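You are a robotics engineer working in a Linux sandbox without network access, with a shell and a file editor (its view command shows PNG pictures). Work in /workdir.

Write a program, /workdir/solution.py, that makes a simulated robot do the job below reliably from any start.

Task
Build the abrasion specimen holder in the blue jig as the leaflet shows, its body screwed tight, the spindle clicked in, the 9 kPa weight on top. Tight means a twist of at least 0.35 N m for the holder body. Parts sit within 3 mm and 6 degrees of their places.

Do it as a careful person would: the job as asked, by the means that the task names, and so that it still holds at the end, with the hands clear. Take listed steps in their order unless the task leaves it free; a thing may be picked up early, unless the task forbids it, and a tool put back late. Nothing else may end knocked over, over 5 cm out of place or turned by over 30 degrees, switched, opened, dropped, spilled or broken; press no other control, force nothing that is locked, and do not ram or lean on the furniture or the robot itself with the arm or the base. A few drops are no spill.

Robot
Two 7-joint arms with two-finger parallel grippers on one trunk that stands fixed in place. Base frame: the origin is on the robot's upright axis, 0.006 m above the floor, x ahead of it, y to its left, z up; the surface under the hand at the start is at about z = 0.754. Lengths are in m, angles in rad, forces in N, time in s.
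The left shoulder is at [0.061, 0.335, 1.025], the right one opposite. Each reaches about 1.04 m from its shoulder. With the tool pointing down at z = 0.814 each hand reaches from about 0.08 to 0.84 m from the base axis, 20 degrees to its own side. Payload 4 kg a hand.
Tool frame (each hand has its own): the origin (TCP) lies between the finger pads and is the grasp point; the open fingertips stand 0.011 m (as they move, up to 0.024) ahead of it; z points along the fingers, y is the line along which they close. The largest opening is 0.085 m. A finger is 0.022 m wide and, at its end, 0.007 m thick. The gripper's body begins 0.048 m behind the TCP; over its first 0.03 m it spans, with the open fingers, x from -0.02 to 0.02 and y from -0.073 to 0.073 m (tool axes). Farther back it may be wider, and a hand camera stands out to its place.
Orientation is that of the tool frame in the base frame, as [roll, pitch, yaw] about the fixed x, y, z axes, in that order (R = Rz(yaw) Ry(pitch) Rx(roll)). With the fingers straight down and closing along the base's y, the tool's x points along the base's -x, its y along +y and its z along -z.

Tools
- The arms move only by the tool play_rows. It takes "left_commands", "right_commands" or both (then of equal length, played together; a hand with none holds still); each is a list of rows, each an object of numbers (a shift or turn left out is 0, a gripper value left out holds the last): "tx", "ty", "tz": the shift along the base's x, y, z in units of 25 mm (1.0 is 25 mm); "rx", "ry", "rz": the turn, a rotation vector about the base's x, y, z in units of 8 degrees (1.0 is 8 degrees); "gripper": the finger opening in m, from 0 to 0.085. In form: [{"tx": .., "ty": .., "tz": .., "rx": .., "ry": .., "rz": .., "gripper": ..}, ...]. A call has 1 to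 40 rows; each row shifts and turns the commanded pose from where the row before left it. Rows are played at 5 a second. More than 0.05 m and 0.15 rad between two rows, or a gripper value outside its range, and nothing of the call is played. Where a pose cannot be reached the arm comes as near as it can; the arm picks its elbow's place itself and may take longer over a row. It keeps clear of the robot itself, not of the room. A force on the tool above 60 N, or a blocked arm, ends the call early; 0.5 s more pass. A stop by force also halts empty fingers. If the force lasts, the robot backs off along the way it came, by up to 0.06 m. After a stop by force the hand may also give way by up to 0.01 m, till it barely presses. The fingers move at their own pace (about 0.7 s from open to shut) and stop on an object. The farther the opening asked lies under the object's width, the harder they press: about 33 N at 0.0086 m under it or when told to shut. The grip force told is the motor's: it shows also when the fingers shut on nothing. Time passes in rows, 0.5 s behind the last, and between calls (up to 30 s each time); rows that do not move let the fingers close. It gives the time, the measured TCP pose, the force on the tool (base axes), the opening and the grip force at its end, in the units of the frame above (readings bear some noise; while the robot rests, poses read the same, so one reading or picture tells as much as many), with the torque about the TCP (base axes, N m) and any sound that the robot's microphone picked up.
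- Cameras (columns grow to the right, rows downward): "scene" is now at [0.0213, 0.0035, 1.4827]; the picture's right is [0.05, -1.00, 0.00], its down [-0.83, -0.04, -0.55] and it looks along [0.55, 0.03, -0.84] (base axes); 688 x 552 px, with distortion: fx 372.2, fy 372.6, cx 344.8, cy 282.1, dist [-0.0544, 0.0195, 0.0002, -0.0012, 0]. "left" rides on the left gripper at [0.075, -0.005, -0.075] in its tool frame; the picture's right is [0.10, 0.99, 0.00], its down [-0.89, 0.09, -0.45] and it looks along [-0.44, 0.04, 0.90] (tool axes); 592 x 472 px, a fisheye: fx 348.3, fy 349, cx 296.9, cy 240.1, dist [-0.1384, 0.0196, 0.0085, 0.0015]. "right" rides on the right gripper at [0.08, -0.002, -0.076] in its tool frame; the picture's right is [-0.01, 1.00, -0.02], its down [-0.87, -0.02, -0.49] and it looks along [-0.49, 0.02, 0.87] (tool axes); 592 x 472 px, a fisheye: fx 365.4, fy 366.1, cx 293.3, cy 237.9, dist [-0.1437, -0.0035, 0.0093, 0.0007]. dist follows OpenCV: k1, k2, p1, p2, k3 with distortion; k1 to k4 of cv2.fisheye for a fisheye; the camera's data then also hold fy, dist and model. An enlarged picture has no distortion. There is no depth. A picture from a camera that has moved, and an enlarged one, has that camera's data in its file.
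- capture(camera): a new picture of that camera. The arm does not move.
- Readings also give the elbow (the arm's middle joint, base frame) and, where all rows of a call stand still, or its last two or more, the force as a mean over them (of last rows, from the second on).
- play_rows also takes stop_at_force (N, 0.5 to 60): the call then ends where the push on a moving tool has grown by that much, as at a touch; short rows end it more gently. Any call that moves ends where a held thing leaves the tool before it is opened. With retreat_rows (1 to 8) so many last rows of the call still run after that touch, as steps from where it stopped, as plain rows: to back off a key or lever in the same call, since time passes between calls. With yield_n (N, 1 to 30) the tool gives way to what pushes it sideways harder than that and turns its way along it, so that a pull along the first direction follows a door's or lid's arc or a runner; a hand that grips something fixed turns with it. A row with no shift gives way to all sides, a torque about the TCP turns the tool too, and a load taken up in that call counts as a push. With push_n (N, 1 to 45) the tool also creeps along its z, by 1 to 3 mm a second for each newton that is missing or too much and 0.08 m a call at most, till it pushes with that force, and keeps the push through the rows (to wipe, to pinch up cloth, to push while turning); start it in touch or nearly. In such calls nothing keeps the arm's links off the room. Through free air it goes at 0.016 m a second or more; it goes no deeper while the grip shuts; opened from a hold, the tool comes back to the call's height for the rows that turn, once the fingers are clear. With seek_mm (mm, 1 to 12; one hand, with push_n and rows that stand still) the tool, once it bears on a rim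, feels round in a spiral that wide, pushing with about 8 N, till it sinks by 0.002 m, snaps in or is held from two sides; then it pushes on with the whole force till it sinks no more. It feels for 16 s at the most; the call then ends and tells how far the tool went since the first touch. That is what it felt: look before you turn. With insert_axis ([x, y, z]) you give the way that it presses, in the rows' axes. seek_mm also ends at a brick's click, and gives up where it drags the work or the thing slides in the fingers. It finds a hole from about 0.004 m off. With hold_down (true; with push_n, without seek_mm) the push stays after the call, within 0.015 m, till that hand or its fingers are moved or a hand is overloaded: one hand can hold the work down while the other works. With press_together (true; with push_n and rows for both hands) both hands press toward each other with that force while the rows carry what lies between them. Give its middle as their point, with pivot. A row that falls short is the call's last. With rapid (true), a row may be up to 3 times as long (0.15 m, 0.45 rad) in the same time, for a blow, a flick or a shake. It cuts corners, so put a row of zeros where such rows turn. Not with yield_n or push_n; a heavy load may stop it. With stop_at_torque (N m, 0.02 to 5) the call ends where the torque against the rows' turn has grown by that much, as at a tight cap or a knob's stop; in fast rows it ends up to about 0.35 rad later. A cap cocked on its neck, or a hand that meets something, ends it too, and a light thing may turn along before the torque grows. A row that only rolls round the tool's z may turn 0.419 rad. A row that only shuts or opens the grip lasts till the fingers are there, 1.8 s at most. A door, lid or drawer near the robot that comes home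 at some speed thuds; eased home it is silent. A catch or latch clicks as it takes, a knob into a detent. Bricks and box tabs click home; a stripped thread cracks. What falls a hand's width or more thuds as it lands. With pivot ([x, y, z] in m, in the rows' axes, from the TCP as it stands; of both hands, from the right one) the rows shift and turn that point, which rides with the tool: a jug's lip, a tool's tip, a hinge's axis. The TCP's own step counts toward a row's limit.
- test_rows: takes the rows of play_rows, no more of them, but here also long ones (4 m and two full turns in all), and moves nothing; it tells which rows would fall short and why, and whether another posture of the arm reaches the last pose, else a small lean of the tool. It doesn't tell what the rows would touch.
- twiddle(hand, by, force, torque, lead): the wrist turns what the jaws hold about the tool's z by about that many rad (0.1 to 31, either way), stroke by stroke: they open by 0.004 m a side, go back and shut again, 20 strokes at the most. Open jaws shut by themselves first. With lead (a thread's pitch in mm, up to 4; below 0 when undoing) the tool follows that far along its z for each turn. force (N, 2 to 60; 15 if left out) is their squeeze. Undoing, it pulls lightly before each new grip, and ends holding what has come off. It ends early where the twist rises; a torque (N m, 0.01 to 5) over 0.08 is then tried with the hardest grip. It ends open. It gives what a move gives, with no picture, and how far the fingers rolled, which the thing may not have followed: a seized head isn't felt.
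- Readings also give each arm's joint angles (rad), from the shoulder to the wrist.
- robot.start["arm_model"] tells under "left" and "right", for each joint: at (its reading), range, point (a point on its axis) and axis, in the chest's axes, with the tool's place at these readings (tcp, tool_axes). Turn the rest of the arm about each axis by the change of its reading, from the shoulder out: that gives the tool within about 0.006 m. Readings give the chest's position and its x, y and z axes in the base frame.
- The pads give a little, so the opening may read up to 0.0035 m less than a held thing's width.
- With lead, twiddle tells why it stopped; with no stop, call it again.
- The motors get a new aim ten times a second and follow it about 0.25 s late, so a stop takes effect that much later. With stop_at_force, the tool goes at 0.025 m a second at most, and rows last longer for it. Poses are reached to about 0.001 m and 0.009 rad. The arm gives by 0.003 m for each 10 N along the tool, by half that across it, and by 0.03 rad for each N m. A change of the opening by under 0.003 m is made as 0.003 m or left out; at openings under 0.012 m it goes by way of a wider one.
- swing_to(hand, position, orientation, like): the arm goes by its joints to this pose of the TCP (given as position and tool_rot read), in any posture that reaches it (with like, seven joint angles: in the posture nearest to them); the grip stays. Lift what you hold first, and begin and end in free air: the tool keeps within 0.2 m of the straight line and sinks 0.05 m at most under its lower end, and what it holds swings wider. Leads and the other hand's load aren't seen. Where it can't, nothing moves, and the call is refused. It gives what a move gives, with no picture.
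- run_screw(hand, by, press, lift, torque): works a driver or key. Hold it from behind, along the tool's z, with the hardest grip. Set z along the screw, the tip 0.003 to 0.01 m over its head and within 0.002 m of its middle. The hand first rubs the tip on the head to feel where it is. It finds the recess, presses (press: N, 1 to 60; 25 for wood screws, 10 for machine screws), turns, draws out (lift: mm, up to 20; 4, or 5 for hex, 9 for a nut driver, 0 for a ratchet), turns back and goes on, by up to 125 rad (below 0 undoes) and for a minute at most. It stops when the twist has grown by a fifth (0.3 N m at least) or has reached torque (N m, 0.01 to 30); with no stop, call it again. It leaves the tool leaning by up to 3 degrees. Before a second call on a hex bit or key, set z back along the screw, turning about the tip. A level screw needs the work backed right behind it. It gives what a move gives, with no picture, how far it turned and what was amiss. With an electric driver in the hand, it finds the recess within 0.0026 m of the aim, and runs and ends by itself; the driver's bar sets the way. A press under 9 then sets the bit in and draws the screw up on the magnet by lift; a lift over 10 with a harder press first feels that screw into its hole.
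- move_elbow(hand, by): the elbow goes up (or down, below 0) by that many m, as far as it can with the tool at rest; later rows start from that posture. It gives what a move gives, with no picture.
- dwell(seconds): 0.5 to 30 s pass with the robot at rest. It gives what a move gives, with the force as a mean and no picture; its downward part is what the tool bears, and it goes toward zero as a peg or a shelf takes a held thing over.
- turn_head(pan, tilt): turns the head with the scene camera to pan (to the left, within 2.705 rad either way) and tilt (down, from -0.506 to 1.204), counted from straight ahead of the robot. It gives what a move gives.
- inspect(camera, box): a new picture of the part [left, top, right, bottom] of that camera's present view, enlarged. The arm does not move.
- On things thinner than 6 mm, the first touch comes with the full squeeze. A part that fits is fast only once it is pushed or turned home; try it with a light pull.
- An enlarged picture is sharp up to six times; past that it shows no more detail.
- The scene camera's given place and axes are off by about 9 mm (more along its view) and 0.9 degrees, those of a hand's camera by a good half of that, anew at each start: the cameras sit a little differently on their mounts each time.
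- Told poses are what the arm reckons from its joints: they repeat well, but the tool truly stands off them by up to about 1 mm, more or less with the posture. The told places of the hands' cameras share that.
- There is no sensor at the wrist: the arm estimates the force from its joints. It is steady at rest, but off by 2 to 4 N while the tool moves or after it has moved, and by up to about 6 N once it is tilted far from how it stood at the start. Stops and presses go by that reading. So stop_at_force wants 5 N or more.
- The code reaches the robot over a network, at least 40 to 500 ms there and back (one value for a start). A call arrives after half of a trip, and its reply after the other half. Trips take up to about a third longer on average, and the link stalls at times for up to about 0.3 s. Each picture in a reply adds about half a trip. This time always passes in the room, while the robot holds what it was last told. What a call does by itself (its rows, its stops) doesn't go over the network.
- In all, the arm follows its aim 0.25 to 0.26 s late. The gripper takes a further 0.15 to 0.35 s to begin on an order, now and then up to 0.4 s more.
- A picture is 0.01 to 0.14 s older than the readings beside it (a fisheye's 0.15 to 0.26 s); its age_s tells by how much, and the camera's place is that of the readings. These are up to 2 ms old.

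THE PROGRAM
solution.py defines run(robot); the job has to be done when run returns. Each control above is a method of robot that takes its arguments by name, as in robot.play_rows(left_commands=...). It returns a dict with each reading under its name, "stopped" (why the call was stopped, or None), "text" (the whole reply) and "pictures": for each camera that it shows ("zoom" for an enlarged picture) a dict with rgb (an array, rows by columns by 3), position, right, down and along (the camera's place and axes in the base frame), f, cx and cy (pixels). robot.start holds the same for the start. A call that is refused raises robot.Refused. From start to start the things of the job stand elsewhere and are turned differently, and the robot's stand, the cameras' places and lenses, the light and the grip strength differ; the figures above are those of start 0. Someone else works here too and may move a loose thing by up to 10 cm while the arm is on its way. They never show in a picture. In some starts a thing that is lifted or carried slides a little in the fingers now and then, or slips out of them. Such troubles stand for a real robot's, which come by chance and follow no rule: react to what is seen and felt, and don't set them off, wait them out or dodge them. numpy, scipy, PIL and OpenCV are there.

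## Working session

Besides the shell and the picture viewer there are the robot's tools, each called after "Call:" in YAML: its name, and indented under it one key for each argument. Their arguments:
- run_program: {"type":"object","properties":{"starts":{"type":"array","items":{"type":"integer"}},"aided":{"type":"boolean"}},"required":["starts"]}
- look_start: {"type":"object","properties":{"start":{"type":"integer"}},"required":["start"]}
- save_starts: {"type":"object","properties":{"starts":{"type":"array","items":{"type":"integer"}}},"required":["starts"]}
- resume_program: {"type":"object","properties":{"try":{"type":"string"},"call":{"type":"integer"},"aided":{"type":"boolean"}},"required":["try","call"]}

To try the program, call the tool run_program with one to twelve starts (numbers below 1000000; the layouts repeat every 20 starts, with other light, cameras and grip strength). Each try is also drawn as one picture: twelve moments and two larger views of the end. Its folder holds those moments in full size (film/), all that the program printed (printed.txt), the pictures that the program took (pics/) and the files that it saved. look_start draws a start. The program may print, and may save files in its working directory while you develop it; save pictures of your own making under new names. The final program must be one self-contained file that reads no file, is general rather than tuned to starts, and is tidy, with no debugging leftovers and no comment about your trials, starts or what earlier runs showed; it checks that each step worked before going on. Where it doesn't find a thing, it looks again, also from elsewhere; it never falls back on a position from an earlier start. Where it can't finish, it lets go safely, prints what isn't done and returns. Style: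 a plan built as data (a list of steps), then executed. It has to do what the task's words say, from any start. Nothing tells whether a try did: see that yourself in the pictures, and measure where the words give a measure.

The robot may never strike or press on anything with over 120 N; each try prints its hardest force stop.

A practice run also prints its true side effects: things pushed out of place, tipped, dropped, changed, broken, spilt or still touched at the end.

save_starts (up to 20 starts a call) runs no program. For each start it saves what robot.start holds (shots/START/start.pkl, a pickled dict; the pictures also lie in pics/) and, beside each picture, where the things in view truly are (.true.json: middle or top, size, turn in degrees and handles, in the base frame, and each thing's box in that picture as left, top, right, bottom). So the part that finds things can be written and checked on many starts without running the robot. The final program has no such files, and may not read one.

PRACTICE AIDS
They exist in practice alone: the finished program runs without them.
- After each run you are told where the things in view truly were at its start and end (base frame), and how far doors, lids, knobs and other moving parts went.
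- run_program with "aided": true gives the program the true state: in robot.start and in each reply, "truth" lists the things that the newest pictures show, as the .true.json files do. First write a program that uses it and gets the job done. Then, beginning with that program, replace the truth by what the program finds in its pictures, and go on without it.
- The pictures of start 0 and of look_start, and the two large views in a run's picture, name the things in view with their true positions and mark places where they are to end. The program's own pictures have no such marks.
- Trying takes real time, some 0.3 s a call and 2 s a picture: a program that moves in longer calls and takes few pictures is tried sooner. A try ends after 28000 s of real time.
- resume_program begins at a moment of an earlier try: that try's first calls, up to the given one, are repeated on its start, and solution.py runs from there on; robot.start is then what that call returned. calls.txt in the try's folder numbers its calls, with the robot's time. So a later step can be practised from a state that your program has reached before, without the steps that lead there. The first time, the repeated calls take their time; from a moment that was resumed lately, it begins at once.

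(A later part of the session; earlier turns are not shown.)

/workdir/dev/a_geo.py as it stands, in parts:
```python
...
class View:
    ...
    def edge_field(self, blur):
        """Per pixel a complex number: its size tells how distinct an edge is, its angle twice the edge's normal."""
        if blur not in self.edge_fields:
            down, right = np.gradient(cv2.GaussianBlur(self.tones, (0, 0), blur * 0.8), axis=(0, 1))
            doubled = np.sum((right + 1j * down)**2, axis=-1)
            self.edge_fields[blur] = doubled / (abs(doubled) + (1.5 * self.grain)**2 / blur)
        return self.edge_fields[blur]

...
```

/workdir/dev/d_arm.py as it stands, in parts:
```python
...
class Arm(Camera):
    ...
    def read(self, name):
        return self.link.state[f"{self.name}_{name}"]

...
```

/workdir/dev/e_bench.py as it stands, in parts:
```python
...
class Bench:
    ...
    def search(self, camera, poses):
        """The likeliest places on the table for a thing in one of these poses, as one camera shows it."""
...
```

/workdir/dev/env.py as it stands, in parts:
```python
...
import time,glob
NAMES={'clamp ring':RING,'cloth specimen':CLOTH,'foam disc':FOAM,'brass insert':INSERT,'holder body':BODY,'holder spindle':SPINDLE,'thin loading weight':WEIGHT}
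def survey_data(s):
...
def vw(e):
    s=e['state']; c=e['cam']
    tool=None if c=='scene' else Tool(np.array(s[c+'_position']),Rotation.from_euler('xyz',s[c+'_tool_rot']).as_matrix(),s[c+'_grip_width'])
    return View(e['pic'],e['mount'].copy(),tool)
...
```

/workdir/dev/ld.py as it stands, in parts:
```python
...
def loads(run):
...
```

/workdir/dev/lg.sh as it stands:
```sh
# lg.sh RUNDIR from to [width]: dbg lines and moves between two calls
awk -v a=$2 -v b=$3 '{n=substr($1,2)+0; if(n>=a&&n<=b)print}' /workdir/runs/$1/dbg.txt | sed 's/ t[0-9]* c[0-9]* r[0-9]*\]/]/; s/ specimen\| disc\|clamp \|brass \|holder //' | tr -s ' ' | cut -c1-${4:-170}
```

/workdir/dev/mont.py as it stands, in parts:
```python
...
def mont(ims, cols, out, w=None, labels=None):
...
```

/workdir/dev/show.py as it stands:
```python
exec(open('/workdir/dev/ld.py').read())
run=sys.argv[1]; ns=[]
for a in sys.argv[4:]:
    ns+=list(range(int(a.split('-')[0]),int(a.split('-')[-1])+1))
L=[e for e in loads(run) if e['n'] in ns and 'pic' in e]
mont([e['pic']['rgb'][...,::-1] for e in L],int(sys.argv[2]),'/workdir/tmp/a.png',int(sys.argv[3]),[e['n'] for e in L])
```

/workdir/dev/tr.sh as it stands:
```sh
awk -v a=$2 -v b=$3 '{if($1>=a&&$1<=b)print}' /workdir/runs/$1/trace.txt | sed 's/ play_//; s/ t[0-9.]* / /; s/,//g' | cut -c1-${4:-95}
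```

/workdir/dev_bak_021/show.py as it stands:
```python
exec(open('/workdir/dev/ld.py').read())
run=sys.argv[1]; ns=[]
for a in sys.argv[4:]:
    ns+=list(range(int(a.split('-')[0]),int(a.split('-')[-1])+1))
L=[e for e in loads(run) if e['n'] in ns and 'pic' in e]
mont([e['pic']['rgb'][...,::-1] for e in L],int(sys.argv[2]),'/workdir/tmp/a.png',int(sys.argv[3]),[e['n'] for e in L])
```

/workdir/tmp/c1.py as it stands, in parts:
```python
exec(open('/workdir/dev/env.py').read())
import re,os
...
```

```bash
cd /workdir
sh dev/lg.sh 023_start22 355 470 200 | head -70; sh dev/tr.sh 023_start22 362 370 100
```

```text
[355] confirm scene g0.79 spindle m0.79 at [437. 112.8 839.9] tilt 0.0 w0.974 t1.050 err [-0. -1.2 0.9] ttilt 0 h0.108
[355] grasp left roll 2.10 lean 0.00 awk 0.11 
[359] locate spindle m0.68 at [437.4 113.9 836.4] tilt 0.3 w0.987 t1.077 err [ 0.2 0. -1.2] ttilt 0 h0.108
[359] measure spindle m0.69 at [437. 114.5 838.7] tilt 0.1 w0.986 t1.060 err [-0.1 0.4 0.2] ttilt 0 h0.108
[359] grasp left roll 2.10 lean -0.00 awk 0.14 
[367] inhand False spindle m0.70 at [437.2 114.7 858.7] tilt 0.1 w0.986 t1.060 err [-0.7 0.7 0.2] ttilt 0 h0.108 held [ 0.9 0.53 99.83] near 0.70 wide 0.51 open 0.0079 42.9
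[368] call {} ['stopped in row 6 (left hand): the held thing left the tool']
[368] SETBACK stopped in row 6 (left hand): the held thing left the tool; the commanded pose is now the measured one ['set_in', 'lower', 'line_up', 'travel', 'move']
[378] check False spindle m0.26 at [438.8 -27. 875.8] tilt 0.8 w0.995 t1.062 err [-23.8 -61.5 87.4] ttilt 77 h0.108 off [0.12 0.23 0.15]
[385] confirm scene g0.69 spindle m0.30 at [439. 113.8 838.7] tilt 0.1 w0.984 t1.039 err [-23.1 78.8 49.1] ttilt 77 h0.108
[392] confirm scene g0.28 spindle m0.31 at [174.4 415.7 843.6] tilt 0.0 w0.993 t1.067 err [-287.6 380.7 55.5] ttilt 77 h0.108
[393] confirm scene g0.28 spindle m0.24 at [814.1 208.6 843.6] tilt 0.0 w0.993 t1.060 err [352.1 173.6 55.1] ttilt 77 h0.108
[394] confirm scene g0.26 spindle m0.28 at [187.2 482.3 843.6] tilt 0.0 w0.995 t1.066 err [-274.8 447.3 55.4] ttilt 77 h0.108
[395] confirm scene g0.26 spindle m0.42 at [379.8 -64.3 843.6] tilt 0.0 w0.995 t1.060 err [-82.2 -99.3 55.1] ttilt 77 h0.108
[396] confirm scene g0.25 spindle m0.34 at [ 624.1 -246.6 843.6] tilt 0.0 w1.000 t1.064 err [ 162.1 -281.6 55.3] ttilt 77 h0.108
[403] confirm left g0.38 spindle m0.37 at [283. 497.5 843.6] tilt 0.0 w0.995 t1.054 err [-179. 462.5 54.8] ttilt 77 h0.108
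[404] confirm left g0.34 spindle m0.47 at [275.5 448.6 843.6] tilt 0.0 w0.997 t1.057 err [-186.5 413.6 55. ] ttilt 77 h0.108
[405] confirm left g0.33 spindle m0.28 at [ 390.7 -339.4 843.6] tilt 0.0 w0.997 t1.055 err [ -71.3 -374.4 54.8] ttilt 77 h0.108
[406] confirm left g0.32 spindle m0.32 at [398.9 241.6 843.6] tilt 0.0 w0.994 t1.066 err [-63.1 206.6 55.4] ttilt 77 h0.108
[407] confirm left g0.32 spindle m0.23 at [452.4 515.9 843.6] tilt 0.0 w0.997 t1.043 err [ -9.6 480.9 54.2] ttilt 77 h0.108
[414] confirm right g0.28 spindle m0.35 at [ 779.1 -472.5 843.6] tilt 0.0 w1.002 t1.073 err [ 317.1 -507.5 55.8] ttilt 77 h0.108
[415] confirm right g0.25 spindle m0.42 at [ 430.3 -377.9 843.6] tilt 0.0 w0.998 t1.057 err [ -31.7 -412.9 55. ] ttilt 77 h0.108
[416] confirm right g0.24 spindle m0.32 at [909.7 202.3 843.6] tilt 0.0 w0.998 t1.049 err [447.7 167.3 54.6] ttilt 77 h0.108
[417] confirm right g0.23 spindle m0.36 at [581.1 418.5 843.6] tilt 0.0 w0.993 t1.072 err [119.1 383.5 55.7] ttilt 77 h0.108
[418] confirm right g0.23 spindle m0.28 at [ 717.3 -483.9 843.6] tilt 0.0 w0.986 t1.067 err [ 255.3 -518.9 55.5] ttilt 77 h0.108
[419] confirm scene g0.47 spindle m0.39 at [ 683.7 -158.4 832.1] tilt 89.5 w0.995 t1.091 err [ 207.6 -246.7 -9.4] ttilt 77 h0.108
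[420] confirm scene g0.43 spindle m0.35 at [836.4 228.3 832.1] tilt 88.2 w0.992 t1.071 err [428. 200.6 -8.2] ttilt 77 h0.108
[421] confirm scene g0.42 spindle m0.33 at [766.7 217.5 832.1] tilt 87.3 w0.995 t1.058 err [357.5 190.1 -7.4] ttilt 77 h0.108
[422] confirm scene g0.42 spindle m0.30 at [965.9 250.6 832.1] tilt 88.0 w0.998 t1.069 err [450.7 207.2 -8. ] ttilt 77 h0.108
[423] confirm scene g0.41 spindle m0.33 at [849.1 221.9 832.1] tilt 88.4 w0.997 t1.068 err [333.7 179.1 -8.4] ttilt 77 h0.108
[424] confirm left g0.48 spindle m0.36 at [ 313.5 -281.5 832.1] tilt 88.7 w0.994 t1.068 err [-153.8 -370.1 -8.7] ttilt 77 h0.108
[425] confirm left g0.47 spindle m0.00 at [176.6 523.4 832.1] tilt 88.2 w0.995 t1.062 err [-295.5 541. -8.2] ttilt 77 h0.108
[426] confirm left g0.47 spindle m0.00 at [292.5 562.4 832.1] tilt 88.2 w0.995 t1.062 err [-222.5 535. -8.2] ttilt 77 h0.108
[427] confirm left g0.47 spindle m0.34 at [ 642.9 -306.4 832.1] tilt 87.6 w1.003 t1.053 err [ 209.9 -386. -7.6] ttilt 77 h0.108
[428] confirm left g0.47 spindle m0.35 at [ 310.5 -314.4 832.1] tilt 88.0 w1.000 t1.055 err [-156.9 -402.4 -8. ] ttilt 77 h0.108
[429] confirm right g0.47 spindle m0.31 at [854.5 455.9 832.1] tilt 88.0 w0.982 t1.061 err [425.3 463.2 -8. ] ttilt 77 h0.108
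[430] confirm right g0.46 spindle m0.37 at [876.1 282.7 832.1] tilt 87.2 w1.002 t1.066 err [377.3 208.5 -7.3] ttilt 77 h0.108
[431] confirm right g0.42 spindle m0.40 at [821.5 225.1 832.1] tilt 88.1 w0.996 t1.049 err [395.9 228.5 -8.2] ttilt 77 h0.108
[432] confirm right g0.42 spindle m0.30 at [403. 260.2 832.1] tilt 88.5 w0.990 t1.052 err [-54.5 172.3 -8.5] ttilt 77 h0.108
[433] confirm right g0.41 spindle m0.41 at [290.3 298.4 832.1] tilt 89.0 w0.996 t1.060 err [-177.5 316.6 -8.9] ttilt 77 h0.108
[433] SETBACK the spindle is nowhere to be seen ['set_in', 'fetch', 'find']
[444] check False spindle m0.25 at [438.6 -27. 875.9] tilt 0.7 w0.995 t1.062 err [-24.1 -62. 87.5] ttilt 77 h0.108 off [-0.13 -0.22 0.2 ]
[451] confirm scene g0.69 spindle m0.31 at [436.9 111.7 838.7] tilt 0.1 w0.986 t1.051 err [-25.2 76.7 49.7] ttilt 77 h0.108
[458] confirm scene g0.27 spindle m0.43 at [800.3 402.4 843.6] tilt 0.0 w1.002 t1.070 err [338.3 367.4 55.6] ttilt 77 h0.108
[459] confirm scene g0.27 spindle m0.30 at [811. 208.6 843.6] tilt 0.0 w0.993 t1.055 err [349. 173.6 54.9] ttilt 77 h0.108
[460] confirm scene g0.26 spindle m0.31 at [ 607.4 -242.1 843.6] tilt 0.0 w0.991 t1.051 err [ 145.4 -277.1 54.6] ttilt 77 h0.108
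[461] confirm scene g0.25 spindle m0.34 at [ 607.9 -135.7 843.6] tilt 0.0 w0.995 t1.069 err [ 145.9 -170.7 55.6] ttilt 77 h0.108
[462] confirm scene g0.25 spindle m0.25 at [879.2 133. 843.6] tilt 0.0 w0.995 t1.063 err [417.2 98. 55.3] ttilt 77 h0.108
[469] confirm left g0.41 spindle m0.00 at [490. 574.5 843.6] tilt 0.0 w0.995 t1.062 err [ 28. 539.5 55.2] ttilt 77 h0.108
[470] confirm left g0.31 spindle m0.30 at [471.5 264.5 843.6] tilt 0.0 w0.996 t1.045 err [ 9.5 229.5 54.4] ttilt 77 h0.108
362 l 2 [436.6 114.7 973.4] [-3.137 0.003 1.571] F [-1.6 -0.9 -1.0] g 0.0281 q [1.14 0.47 0.92 1.67 
363 l 9 [436.8 114.3 938.3] [-3.137 0.003 1.571] F [-2.7 0.0 0.2] g 0.0281 q [1.11 0.51 0.89 1.73 -0
364 l 2 [436.9 114.3 938.5] [-3.137 0.003 1.571] F [-2.8 0.0 0.1] g 0.0281 q [1.11 0.51 0.89 1.73 -0
365 l 2 [436.8 114.3 938.5] [-3.137 0.003 1.571] F [-3.0 0.0 0.3] g 0.0079 q [1.11 0.51 0.89 1.73 -0
366 l 7 [437.1 114.1 958.5] [-3.137 0.003 1.571] F [-1.3 -1.1 -2.4] g 0.0079 q [1.12 0.48 0.9 1.7 -0
368 l 6 [437.1 114.5 1058.0] [-3.131 0.007 1.573] F [-1.4 -1.5 0.3] g 0.0 q [1.15 0.4 0.96 1.48 -0.3
369 l 2 [437.0 114.6 1057.9] [-3.131 0.005 1.571] F [-1.3 -0.8 0.7] g 0.0301 q [1.15 0.4 0.96 1.48 -
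370 r 2 [360.1 -450.3 1179.3] [-3.14 0.396 -1.911] F [0.2 2.3 1.4] g 0.0851 q [-1.3 0.12 -0.65 1.4 -
```

```bash
cd /workdir && python dev/show.py 023_start22 4 400 366-392
```

```text
(no output)
```

View /workdir/tmp/a.png

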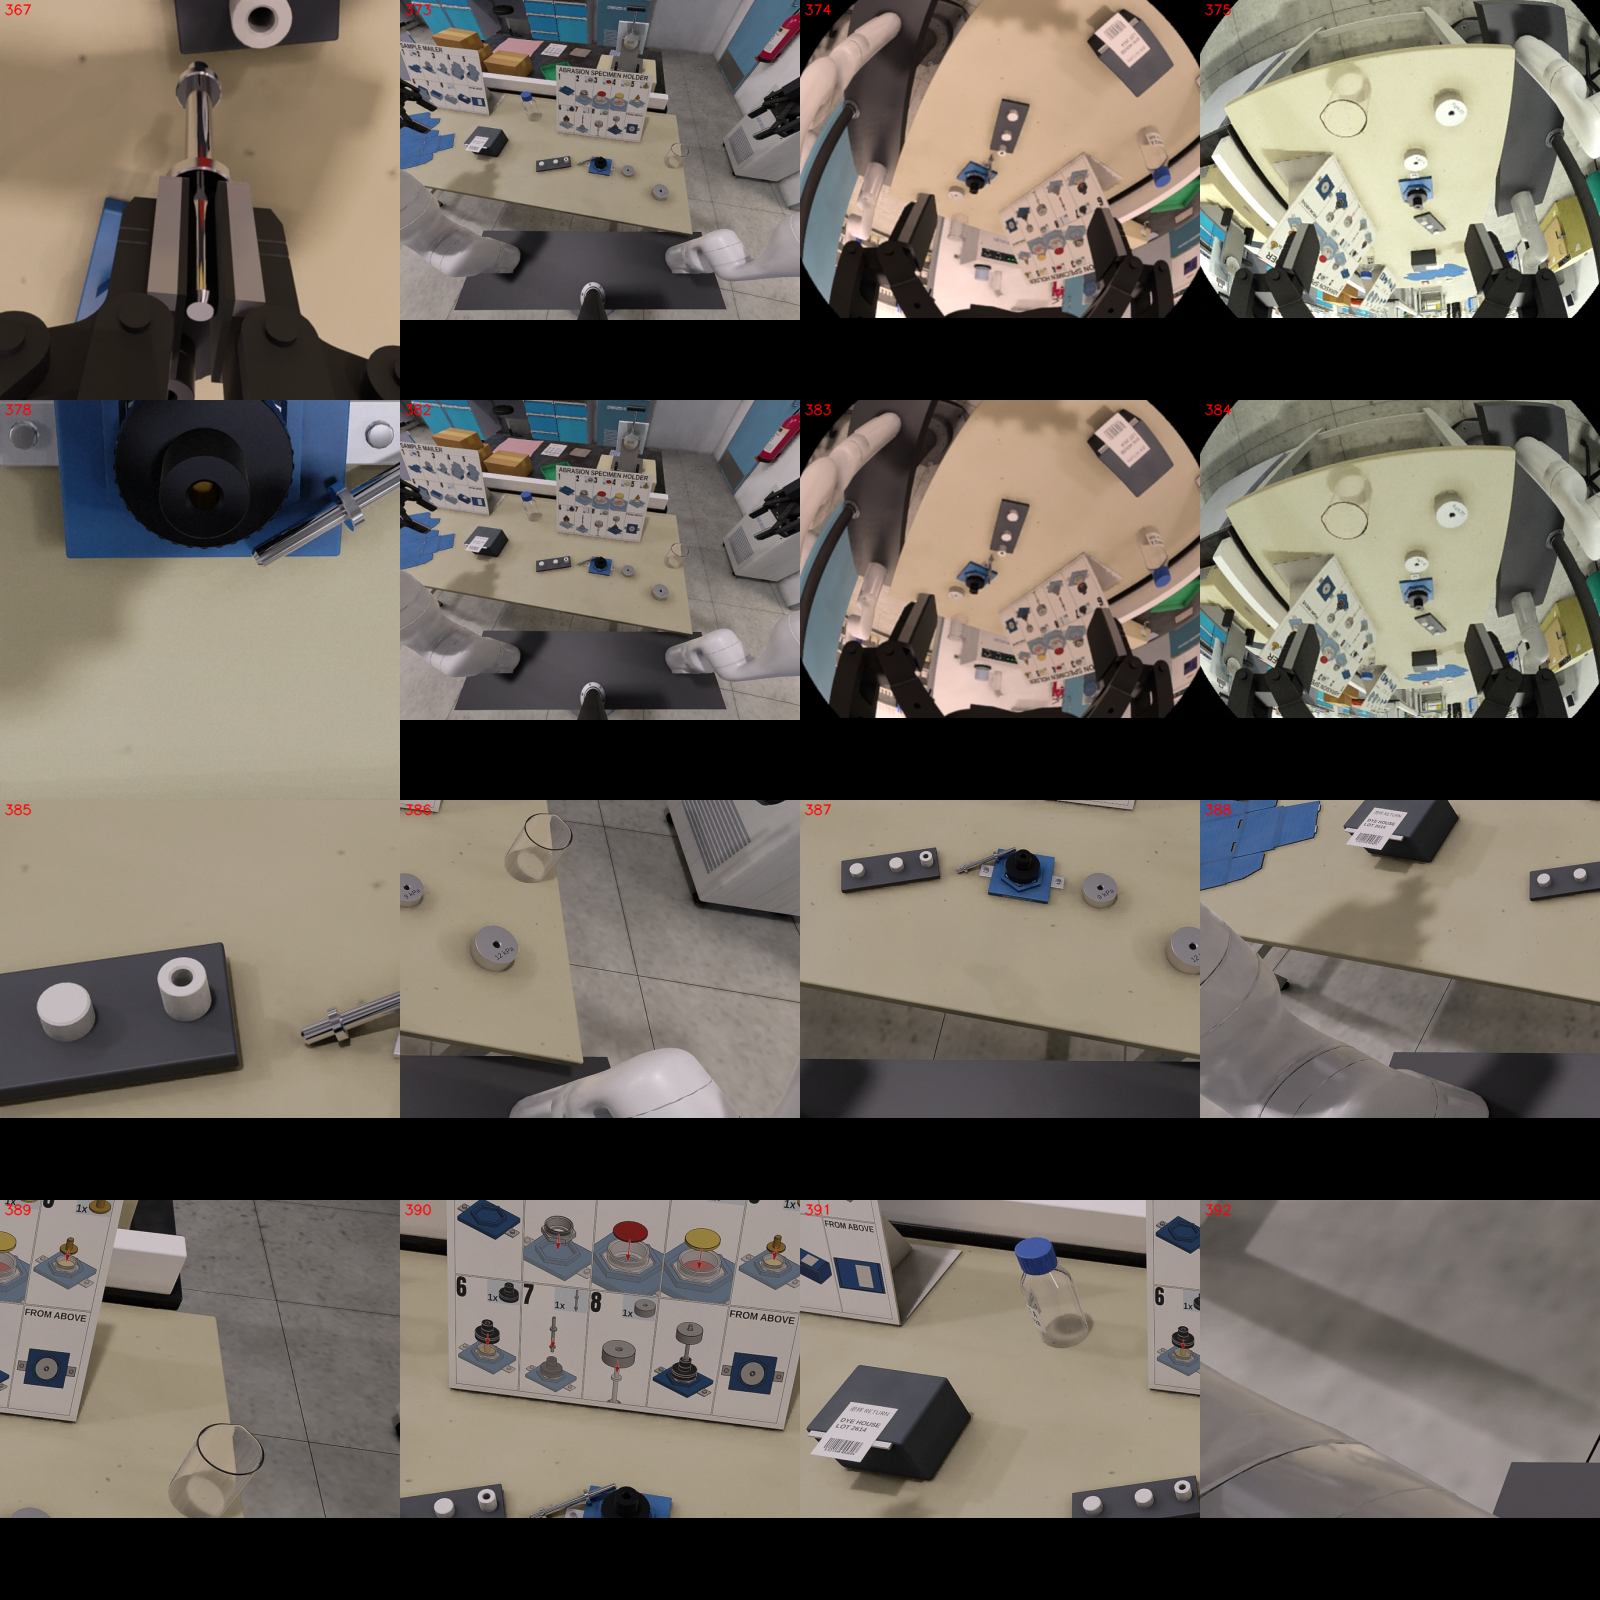

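```bash
cd /workdir && grep "cross\|locate\|grasp\|SETBACK\|m0\.[5-9]" runs/023_start22/dbg.txt | awk '{n=substr($1,2)+0; if(n>=434)print}' | sed 's/ t[0-9]* c[0-9]* r[0-9]*\]/]/' | tr -s ' ' | cut -c1-170 | head -24
cat > tmp/d1.py <<'E'
exec(open('/workdir/dev/env.py').read())
def news(before, now, z):
    old,new=(abs(v.edge_field(1)).astype(np.float32) for v in (before,now))
    change=now.tones-before.tones
    change=np.linalg.norm(change-cv2.medianBlur(np.clip(change*100+128,0,255).astype(np.uint8),41)/100+1.28,axis=-1)
    return new-cv2.dilate(old,np.ones((3,3))),change
ims=[]
for run,n1,name in (('023_start22',373,'holder spindle'),):
    L=[e for e in loads(run) if 'pic' in e and e['kind']!='zoom']
    print([e['n'] for e in L][:40])
    for cam in ('scene','left','right'):
        C=[e for e in L if e['cam']==cam]
        a=C[4]; b=[e for e in C if e['n']>=n1][0]
        g,c=news(vw(a),vw(b),0.826)
        ims+= [b['pic']['rgb'][...,::-1],cv2.cvtColor(np.clip(g*255,0,255).astype(np.uint8),8),cv2.cvtColor(np.clip(c*500,0,255).astype(np.uint8),8)]
mont(ims,3,'/workdir/tmp/a.png',530)
E
python tmp/d1.py
```

```text
[498] confirm right g0.43 spindle m0.51 at [918.7 121.8 832.1] tilt 87.5 w0.995 t1.065 err [410. 113.4 -7.5] ttilt 77 h0.108
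[501] cross spindle m0.00 at [918.7 121.8 832.1] tilt 87.5 w0.995 t1.065 err [410. 113.4 -7.5] ttilt 77 h0.108 [0.25, 0.4, 0.37, 0.29, 0.31]
[501] SETBACK the spindle is nowhere to be seen ['set_in', 'fetch', 'find']
[567] SETBACK the spindle is nowhere to be seen ['set_in', 'fetch', 'find']
[633] confirm right g0.41 spindle m0.50 at [713.4 239.6 832.1] tilt 87.9 w0.989 t1.065 err [284.7 246.7 -7.9] ttilt 77 h0.108
[633] SETBACK the spindle is nowhere to be seen ['set_in', 'fetch', 'find']
[692] confirm left g0.41 spindle m0.56 at [447.5 86.4 832.1] tilt 86.5 w0.995 t1.040 err [ 1.7 1.6 -6.7] ttilt 77 h0.108
[693] cross spindle m0.56 at [446.4 82.3 827.9] tilt 86.5 w0.995 t1.040 err [ 0.6 -2.5 -10.9] ttilt 77 h0.108 [0.58, 0.37, 0.22, 0.18, 0.17]
[693] grasp right roll -1.56 lean 0.90 awk 1.91 ['STRIKES jig', 'STRIKES clamp ring', 'STRIKES cloth specimen', 'STRIKES foam disc', 'STRIKES brass insert', 'STRIKES hold
[700] locate spindle m0.48 at [446.1 89.8 822.4] tilt 75.6 w1.000 t1.046 err [-1.1 5.8 -6.5] ttilt 77 h0.108
[700] SETBACK the spindle is not where it was seen ['set_in', 'fetch', 'measure']
[718] confirm scene g0.56 spindle m0.61 at [443.8 83.3 827.9] tilt 85.0 w0.993 t1.057 err [-3.1 -2.7 -9.4] ttilt 77 h0.108
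[718] grasp right roll 1.63 lean -0.75 awk 2.87 ['STRIKES jig', 'STRIKES clamp ring', 'STRIKES cloth specimen', 'STRIKES foam disc', 'STRIKES brass insert', 'STRIKES hold
[725] locate spindle m0.50 at [446.3 84.1 828.3] tilt 76.3 w0.990 t1.062 err [-0.4 -0.7 -1. ] ttilt 77 h0.108
[725] SETBACK the spindle is not where it was seen ['set_in', 'fetch', 'measure']
[743] confirm scene g0.61 spindle m0.62 at [449.6 84.6 827.9] tilt 84.3 w0.989 t1.049 err [ 2.8 -0.9 -8.8] ttilt 77 h0.108
[743] grasp right roll -1.79 lean 0.90 awk 7.58 ['STRIKES jig', 'STRIKES clamp ring', 'STRIKES holder body']
[750] locate spindle m0.68 at [445.8 83.8 829.2] tilt 77.5 w0.988 t1.056 err [-0.4 -0.8 -1.2] ttilt 77 h0.108
[750] measure spindle m0.68 at [445.8 83.8 829.2] tilt 77.5 w0.988 t1.056 err [-0.4 -0.8 -1.2] ttilt 77 h0.108
[750] grasp right roll -1.80 lean 1.05 awk 1.86 ['STRIKES clamp ring', 'STRIKES holder body']
[756] SETBACK stopped in row 4 (right hand): the force on the tool changed by as much as was asked; the commanded pose now lies on the row's line, as far along as the too
[6, 7, 8, 12, 13, 14, 36, 37, 38, 41, 42, 43, 64, 65, 66, 90, 91, 92, 115, 123, 124, 125, 132, 133, 134, 174, 175, 176, 207, 208, 209, 239, 240, 241, 274, 275, 276, 352, 353, 354]
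```

View /workdir/tmp/a.png

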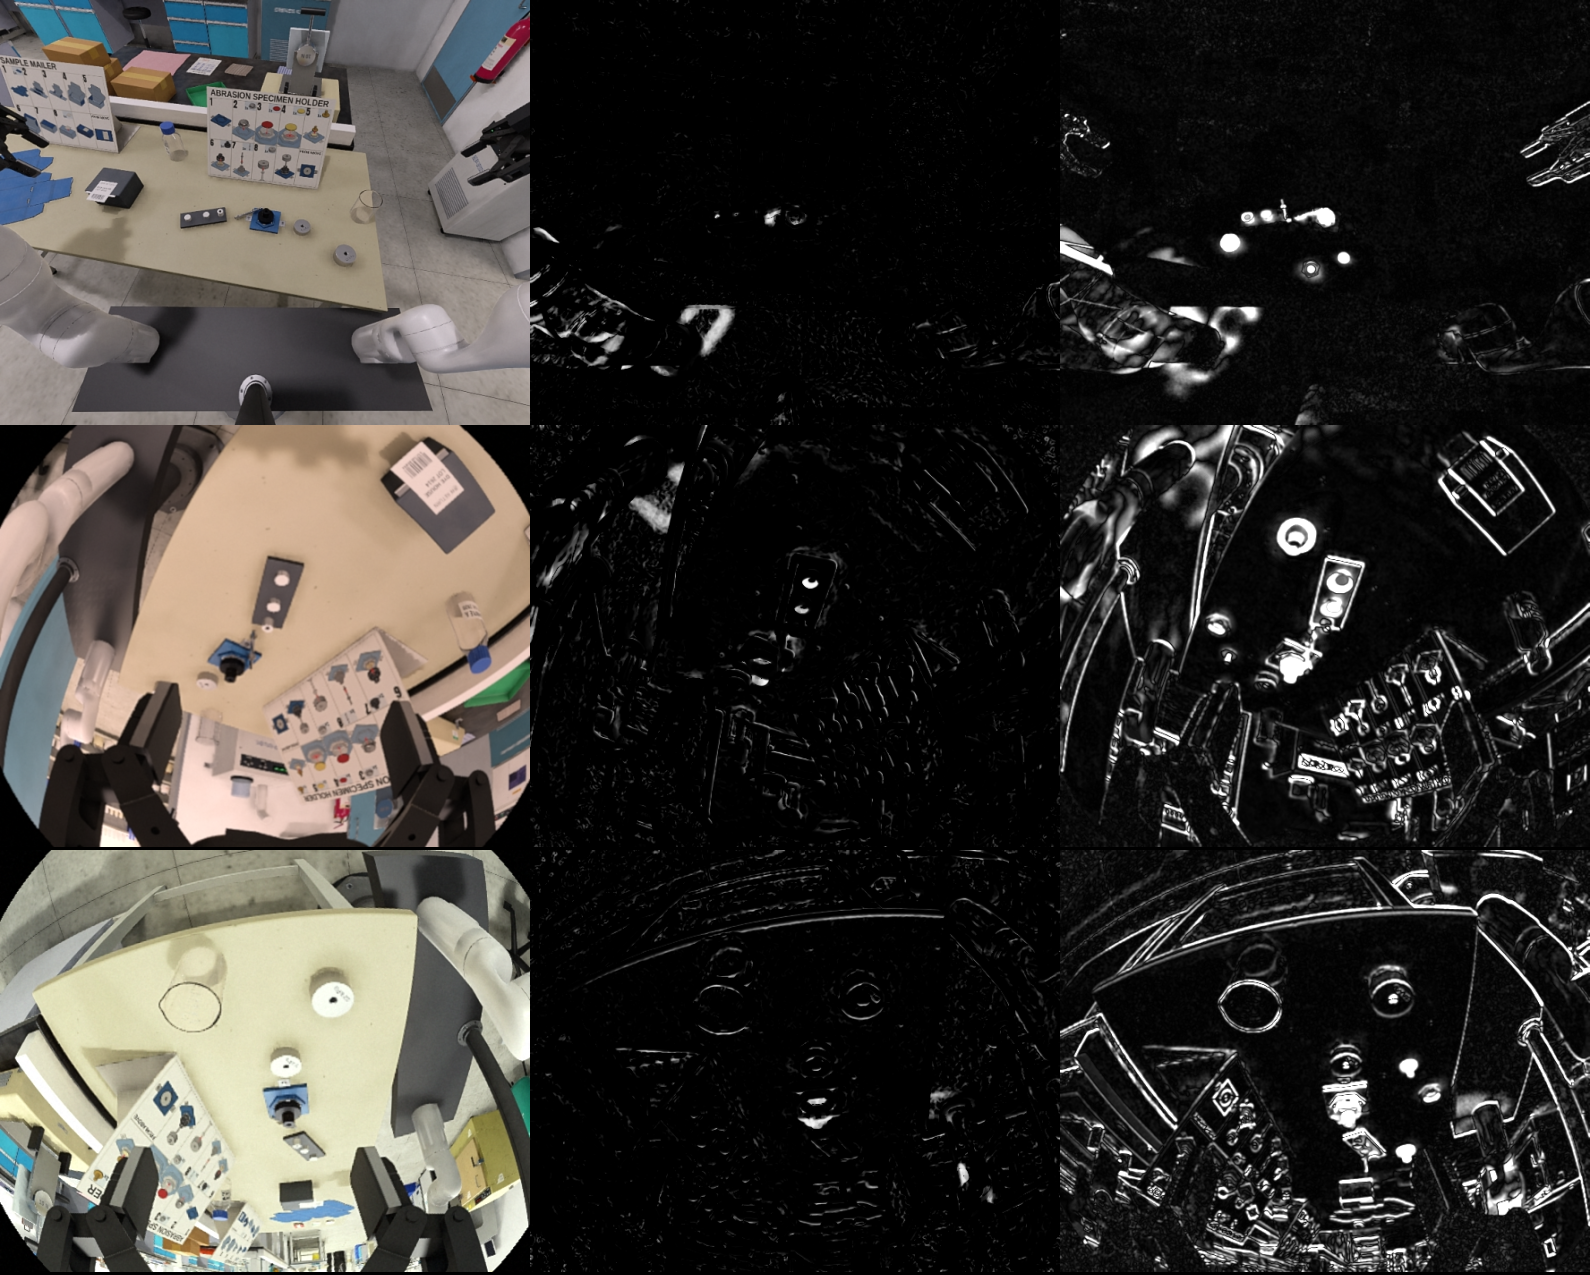

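```bash
cd /workdir
cp -r dev dev_bak_023
grep "NOTE\|cross\|locate\|SETBACK\|m0\.[5-9]" runs/023_start20/dbg.txt | awk '{n=substr($1,2)+0; if(n>=440)print}' | sed 's/ t[0-9]* c[0-9]* r[0-9]*\]/]/; s/ w[01]\.[0-9]* t[01]\.[0-9]*//' | tr -s ' ' | cut -c1-140 | head -24
echo; cat runs/019_start*/dbg.txt runs/020_start*/dbg.txt runs/023_start*/dbg.txt| python -c "
import sys,re,collections,numpy as np
D=collections.defaultdict(list)
for l in sys.stdin:
    m=re.search(r'confirm (\w+) g\S+ (.*) m(\d\.\d+) at.*err \[(.*)\] ttilt (\d+)',l)
    if m:
        e=np.linalg.norm([float(x) for x in m[4].split()]); D[m[2],e<15].append(float(m[3]))
for k in sorted(D): print(k,len(D[k]),np.percentile(D[k],[0,5,25,50,95,100]).round(2))
"
```

```text
[441] confirm scene g0.83 holder body m0.84 at [ 514. -147.5 755.7] tilt 0.0 err [ 1. -0.5 0.6] ttilt 0 h0.04
[446] locate holder body m0.72 at [ 514.3 -148. 755.1] tilt 0.4 err [ 1.3 -0.8 0.3] ttilt 0 h0.04
[446] measure holder body m0.72 at [ 514.3 -147.8 755.3] tilt 0.1 err [ 1.3 -0.8 0.4] ttilt 0 h0.04
[459] inhand False holder body m0.70 at [ 515.2 -147.3 775.6] tilt 0.2 err [ 1.2 -0.3 0.7] ttilt 0 h0.04 held [-0.35 0.52 22.01] near 0.70 w
[465] NOTE dropped body from 55 [0.458, 0.049, 0.776] tilt 122 over table -19
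[468] SETBACK the holder body is not seen between the fingers ['set_in', 'lower', 'line_up', 'line_up', 'see_in_hand']
[494] confirm scene g0.36 holder body m0.55 at [454.8 51.2 755.3] tilt 0.0 err [-3.2 2.2 -0.9] ttilt 122 h0.04
[497] cross holder body m0.00 at [454.8 51.2 755.3] tilt 0.0 err [-3.2 2.2 -0.9] ttilt 122 h0.04 [0.45, 0.44, 0.4, 0.3, 0.22]
[522] confirm scene g0.44 holder body m0.53 at [456.2 51.9 762.6] tilt 15.5 err [-6.9 4.4 5.8] ttilt 122 h0.04
[526] cross holder body m0.00 at [456.2 51.9 762.6] tilt 15.5 err [-6.9 4.4 5.8] ttilt 122 h0.04 [0.47, 0.42, 0.31, 0.23, 0.16]
[528] confirm scene g0.38 holder body m0.51 at [452.9 34.4 769.4] tilt 29.1 err [-14.6 -13.6 10.5] ttilt 122 h0.04
[531] confirm left g0.53 holder body m0.52 at [468.2 43. 769.4] tilt 31.6 err [ 6.8 4.3 11.1] ttilt 122 h0.04
[534] confirm right g0.47 holder body m0.59 at [914.7 575.6 769.4] tilt 27.5 err [465.2 528.1 10. ] ttilt 122 h0.04
[538] cross holder body m0.00 at [914.7 575.6 769.4] tilt 27.5 err [465.2 528.1 10. ] ttilt 122 h0.04 [0.35, 0.26, 0.29, 0.28, 0.13]
[540] SETBACK the holder body is nowhere to be seen ['set_in', 'fetch', 'find']
[566] confirm scene g0.34 holder body m0.55 at [454.7 51.9 755.3] tilt 0.0 err [-3.3 2.9 -1. ] ttilt 122 h0.04
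[569] cross holder body m0.00 at [454.7 51.9 755.3] tilt 0.0 err [-3.3 2.9 -1. ] ttilt 122 h0.04 [0.46, 0.47, 0.3, 0.24, 0.22]
[571] confirm scene g0.25 holder body m0.50 at [829.2 273.5 755.3] tilt 0.0 err [371.2 224.5 -0.6] ttilt 122 h0.04
[594] confirm scene g0.45 holder body m0.51 at [461.1 57.1 769.4] tilt 29.4 err [-5.7 3.8 10.7] ttilt 122 h0.04
[595] confirm scene g0.45 holder body m0.52 at [568.1 42.6 769.4] tilt 27.8 err [100.8 -5.1 11.1] ttilt 122 h0.04
[604] confirm right g0.44 holder body m0.58 at [560.2 111.6 769.4] tilt 29.6 err [103.8 72.2 10.5] ttilt 122 h0.04
[606] confirm right g0.39 holder body m0.51 at [908.3 637.2 769.4] tilt 32.3 err [460.6 589.9 10. ] ttilt 122 h0.04
[608] cross holder body m0.00 at [560.2 111.6 769.4] tilt 29.6 err [103.8 72.2 10.5] ttilt 122 h0.04 [0.27, 0.18, 0.19, 0.26, 0.23]
[610] SETBACK the holder body is nowhere to be seen ['set_in', 'fetch', 'find']

('9 kPa weight', np.False_) 16 [0.   0.   0.   0.   0.52 0.78]
('9 kPa weight', np.True_) 27 [0.83 0.85 0.88 0.89 0.92 0.92]
('brass insert', np.False_) 19 [0.03 0.04 0.24 0.3  0.64 0.72]
('brass insert', np.True_) 38 [0.38 0.51 0.85 0.88 0.93 0.94]
('clamp ring', np.False_) 21 [0.1  0.29 0.31 0.34 0.4  0.48]
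('clamp ring', np.True_) 32 [0.85 0.85 0.86 0.87 0.93 0.94]
('cloth specimen', np.False_) 54 [0.22 0.25 0.3  0.4  0.53 0.85]
('cloth specimen', np.True_) 42 [0.5  0.52 0.9  0.92 0.94 0.95]
('foam disc', np.False_) 37 [0.   0.   0.   0.   0.72 0.78]
('foam disc', np.True_) 31 [0.76 0.94 0.96 0.97 0.98 0.98]
('holder body', np.False_) 172 [0.03 0.24 0.3  0.38 0.53 0.59]
('holder body', np.True_) 82 [0.36 0.37 0.51 0.83 0.88 0.9 ]
('spindle', np.False_) 167 [0.   0.   0.29 0.34 0.47 0.71]
('spindle', np.True_) 37 [0.56 0.62 0.75 0.77 0.79 0.79]
```

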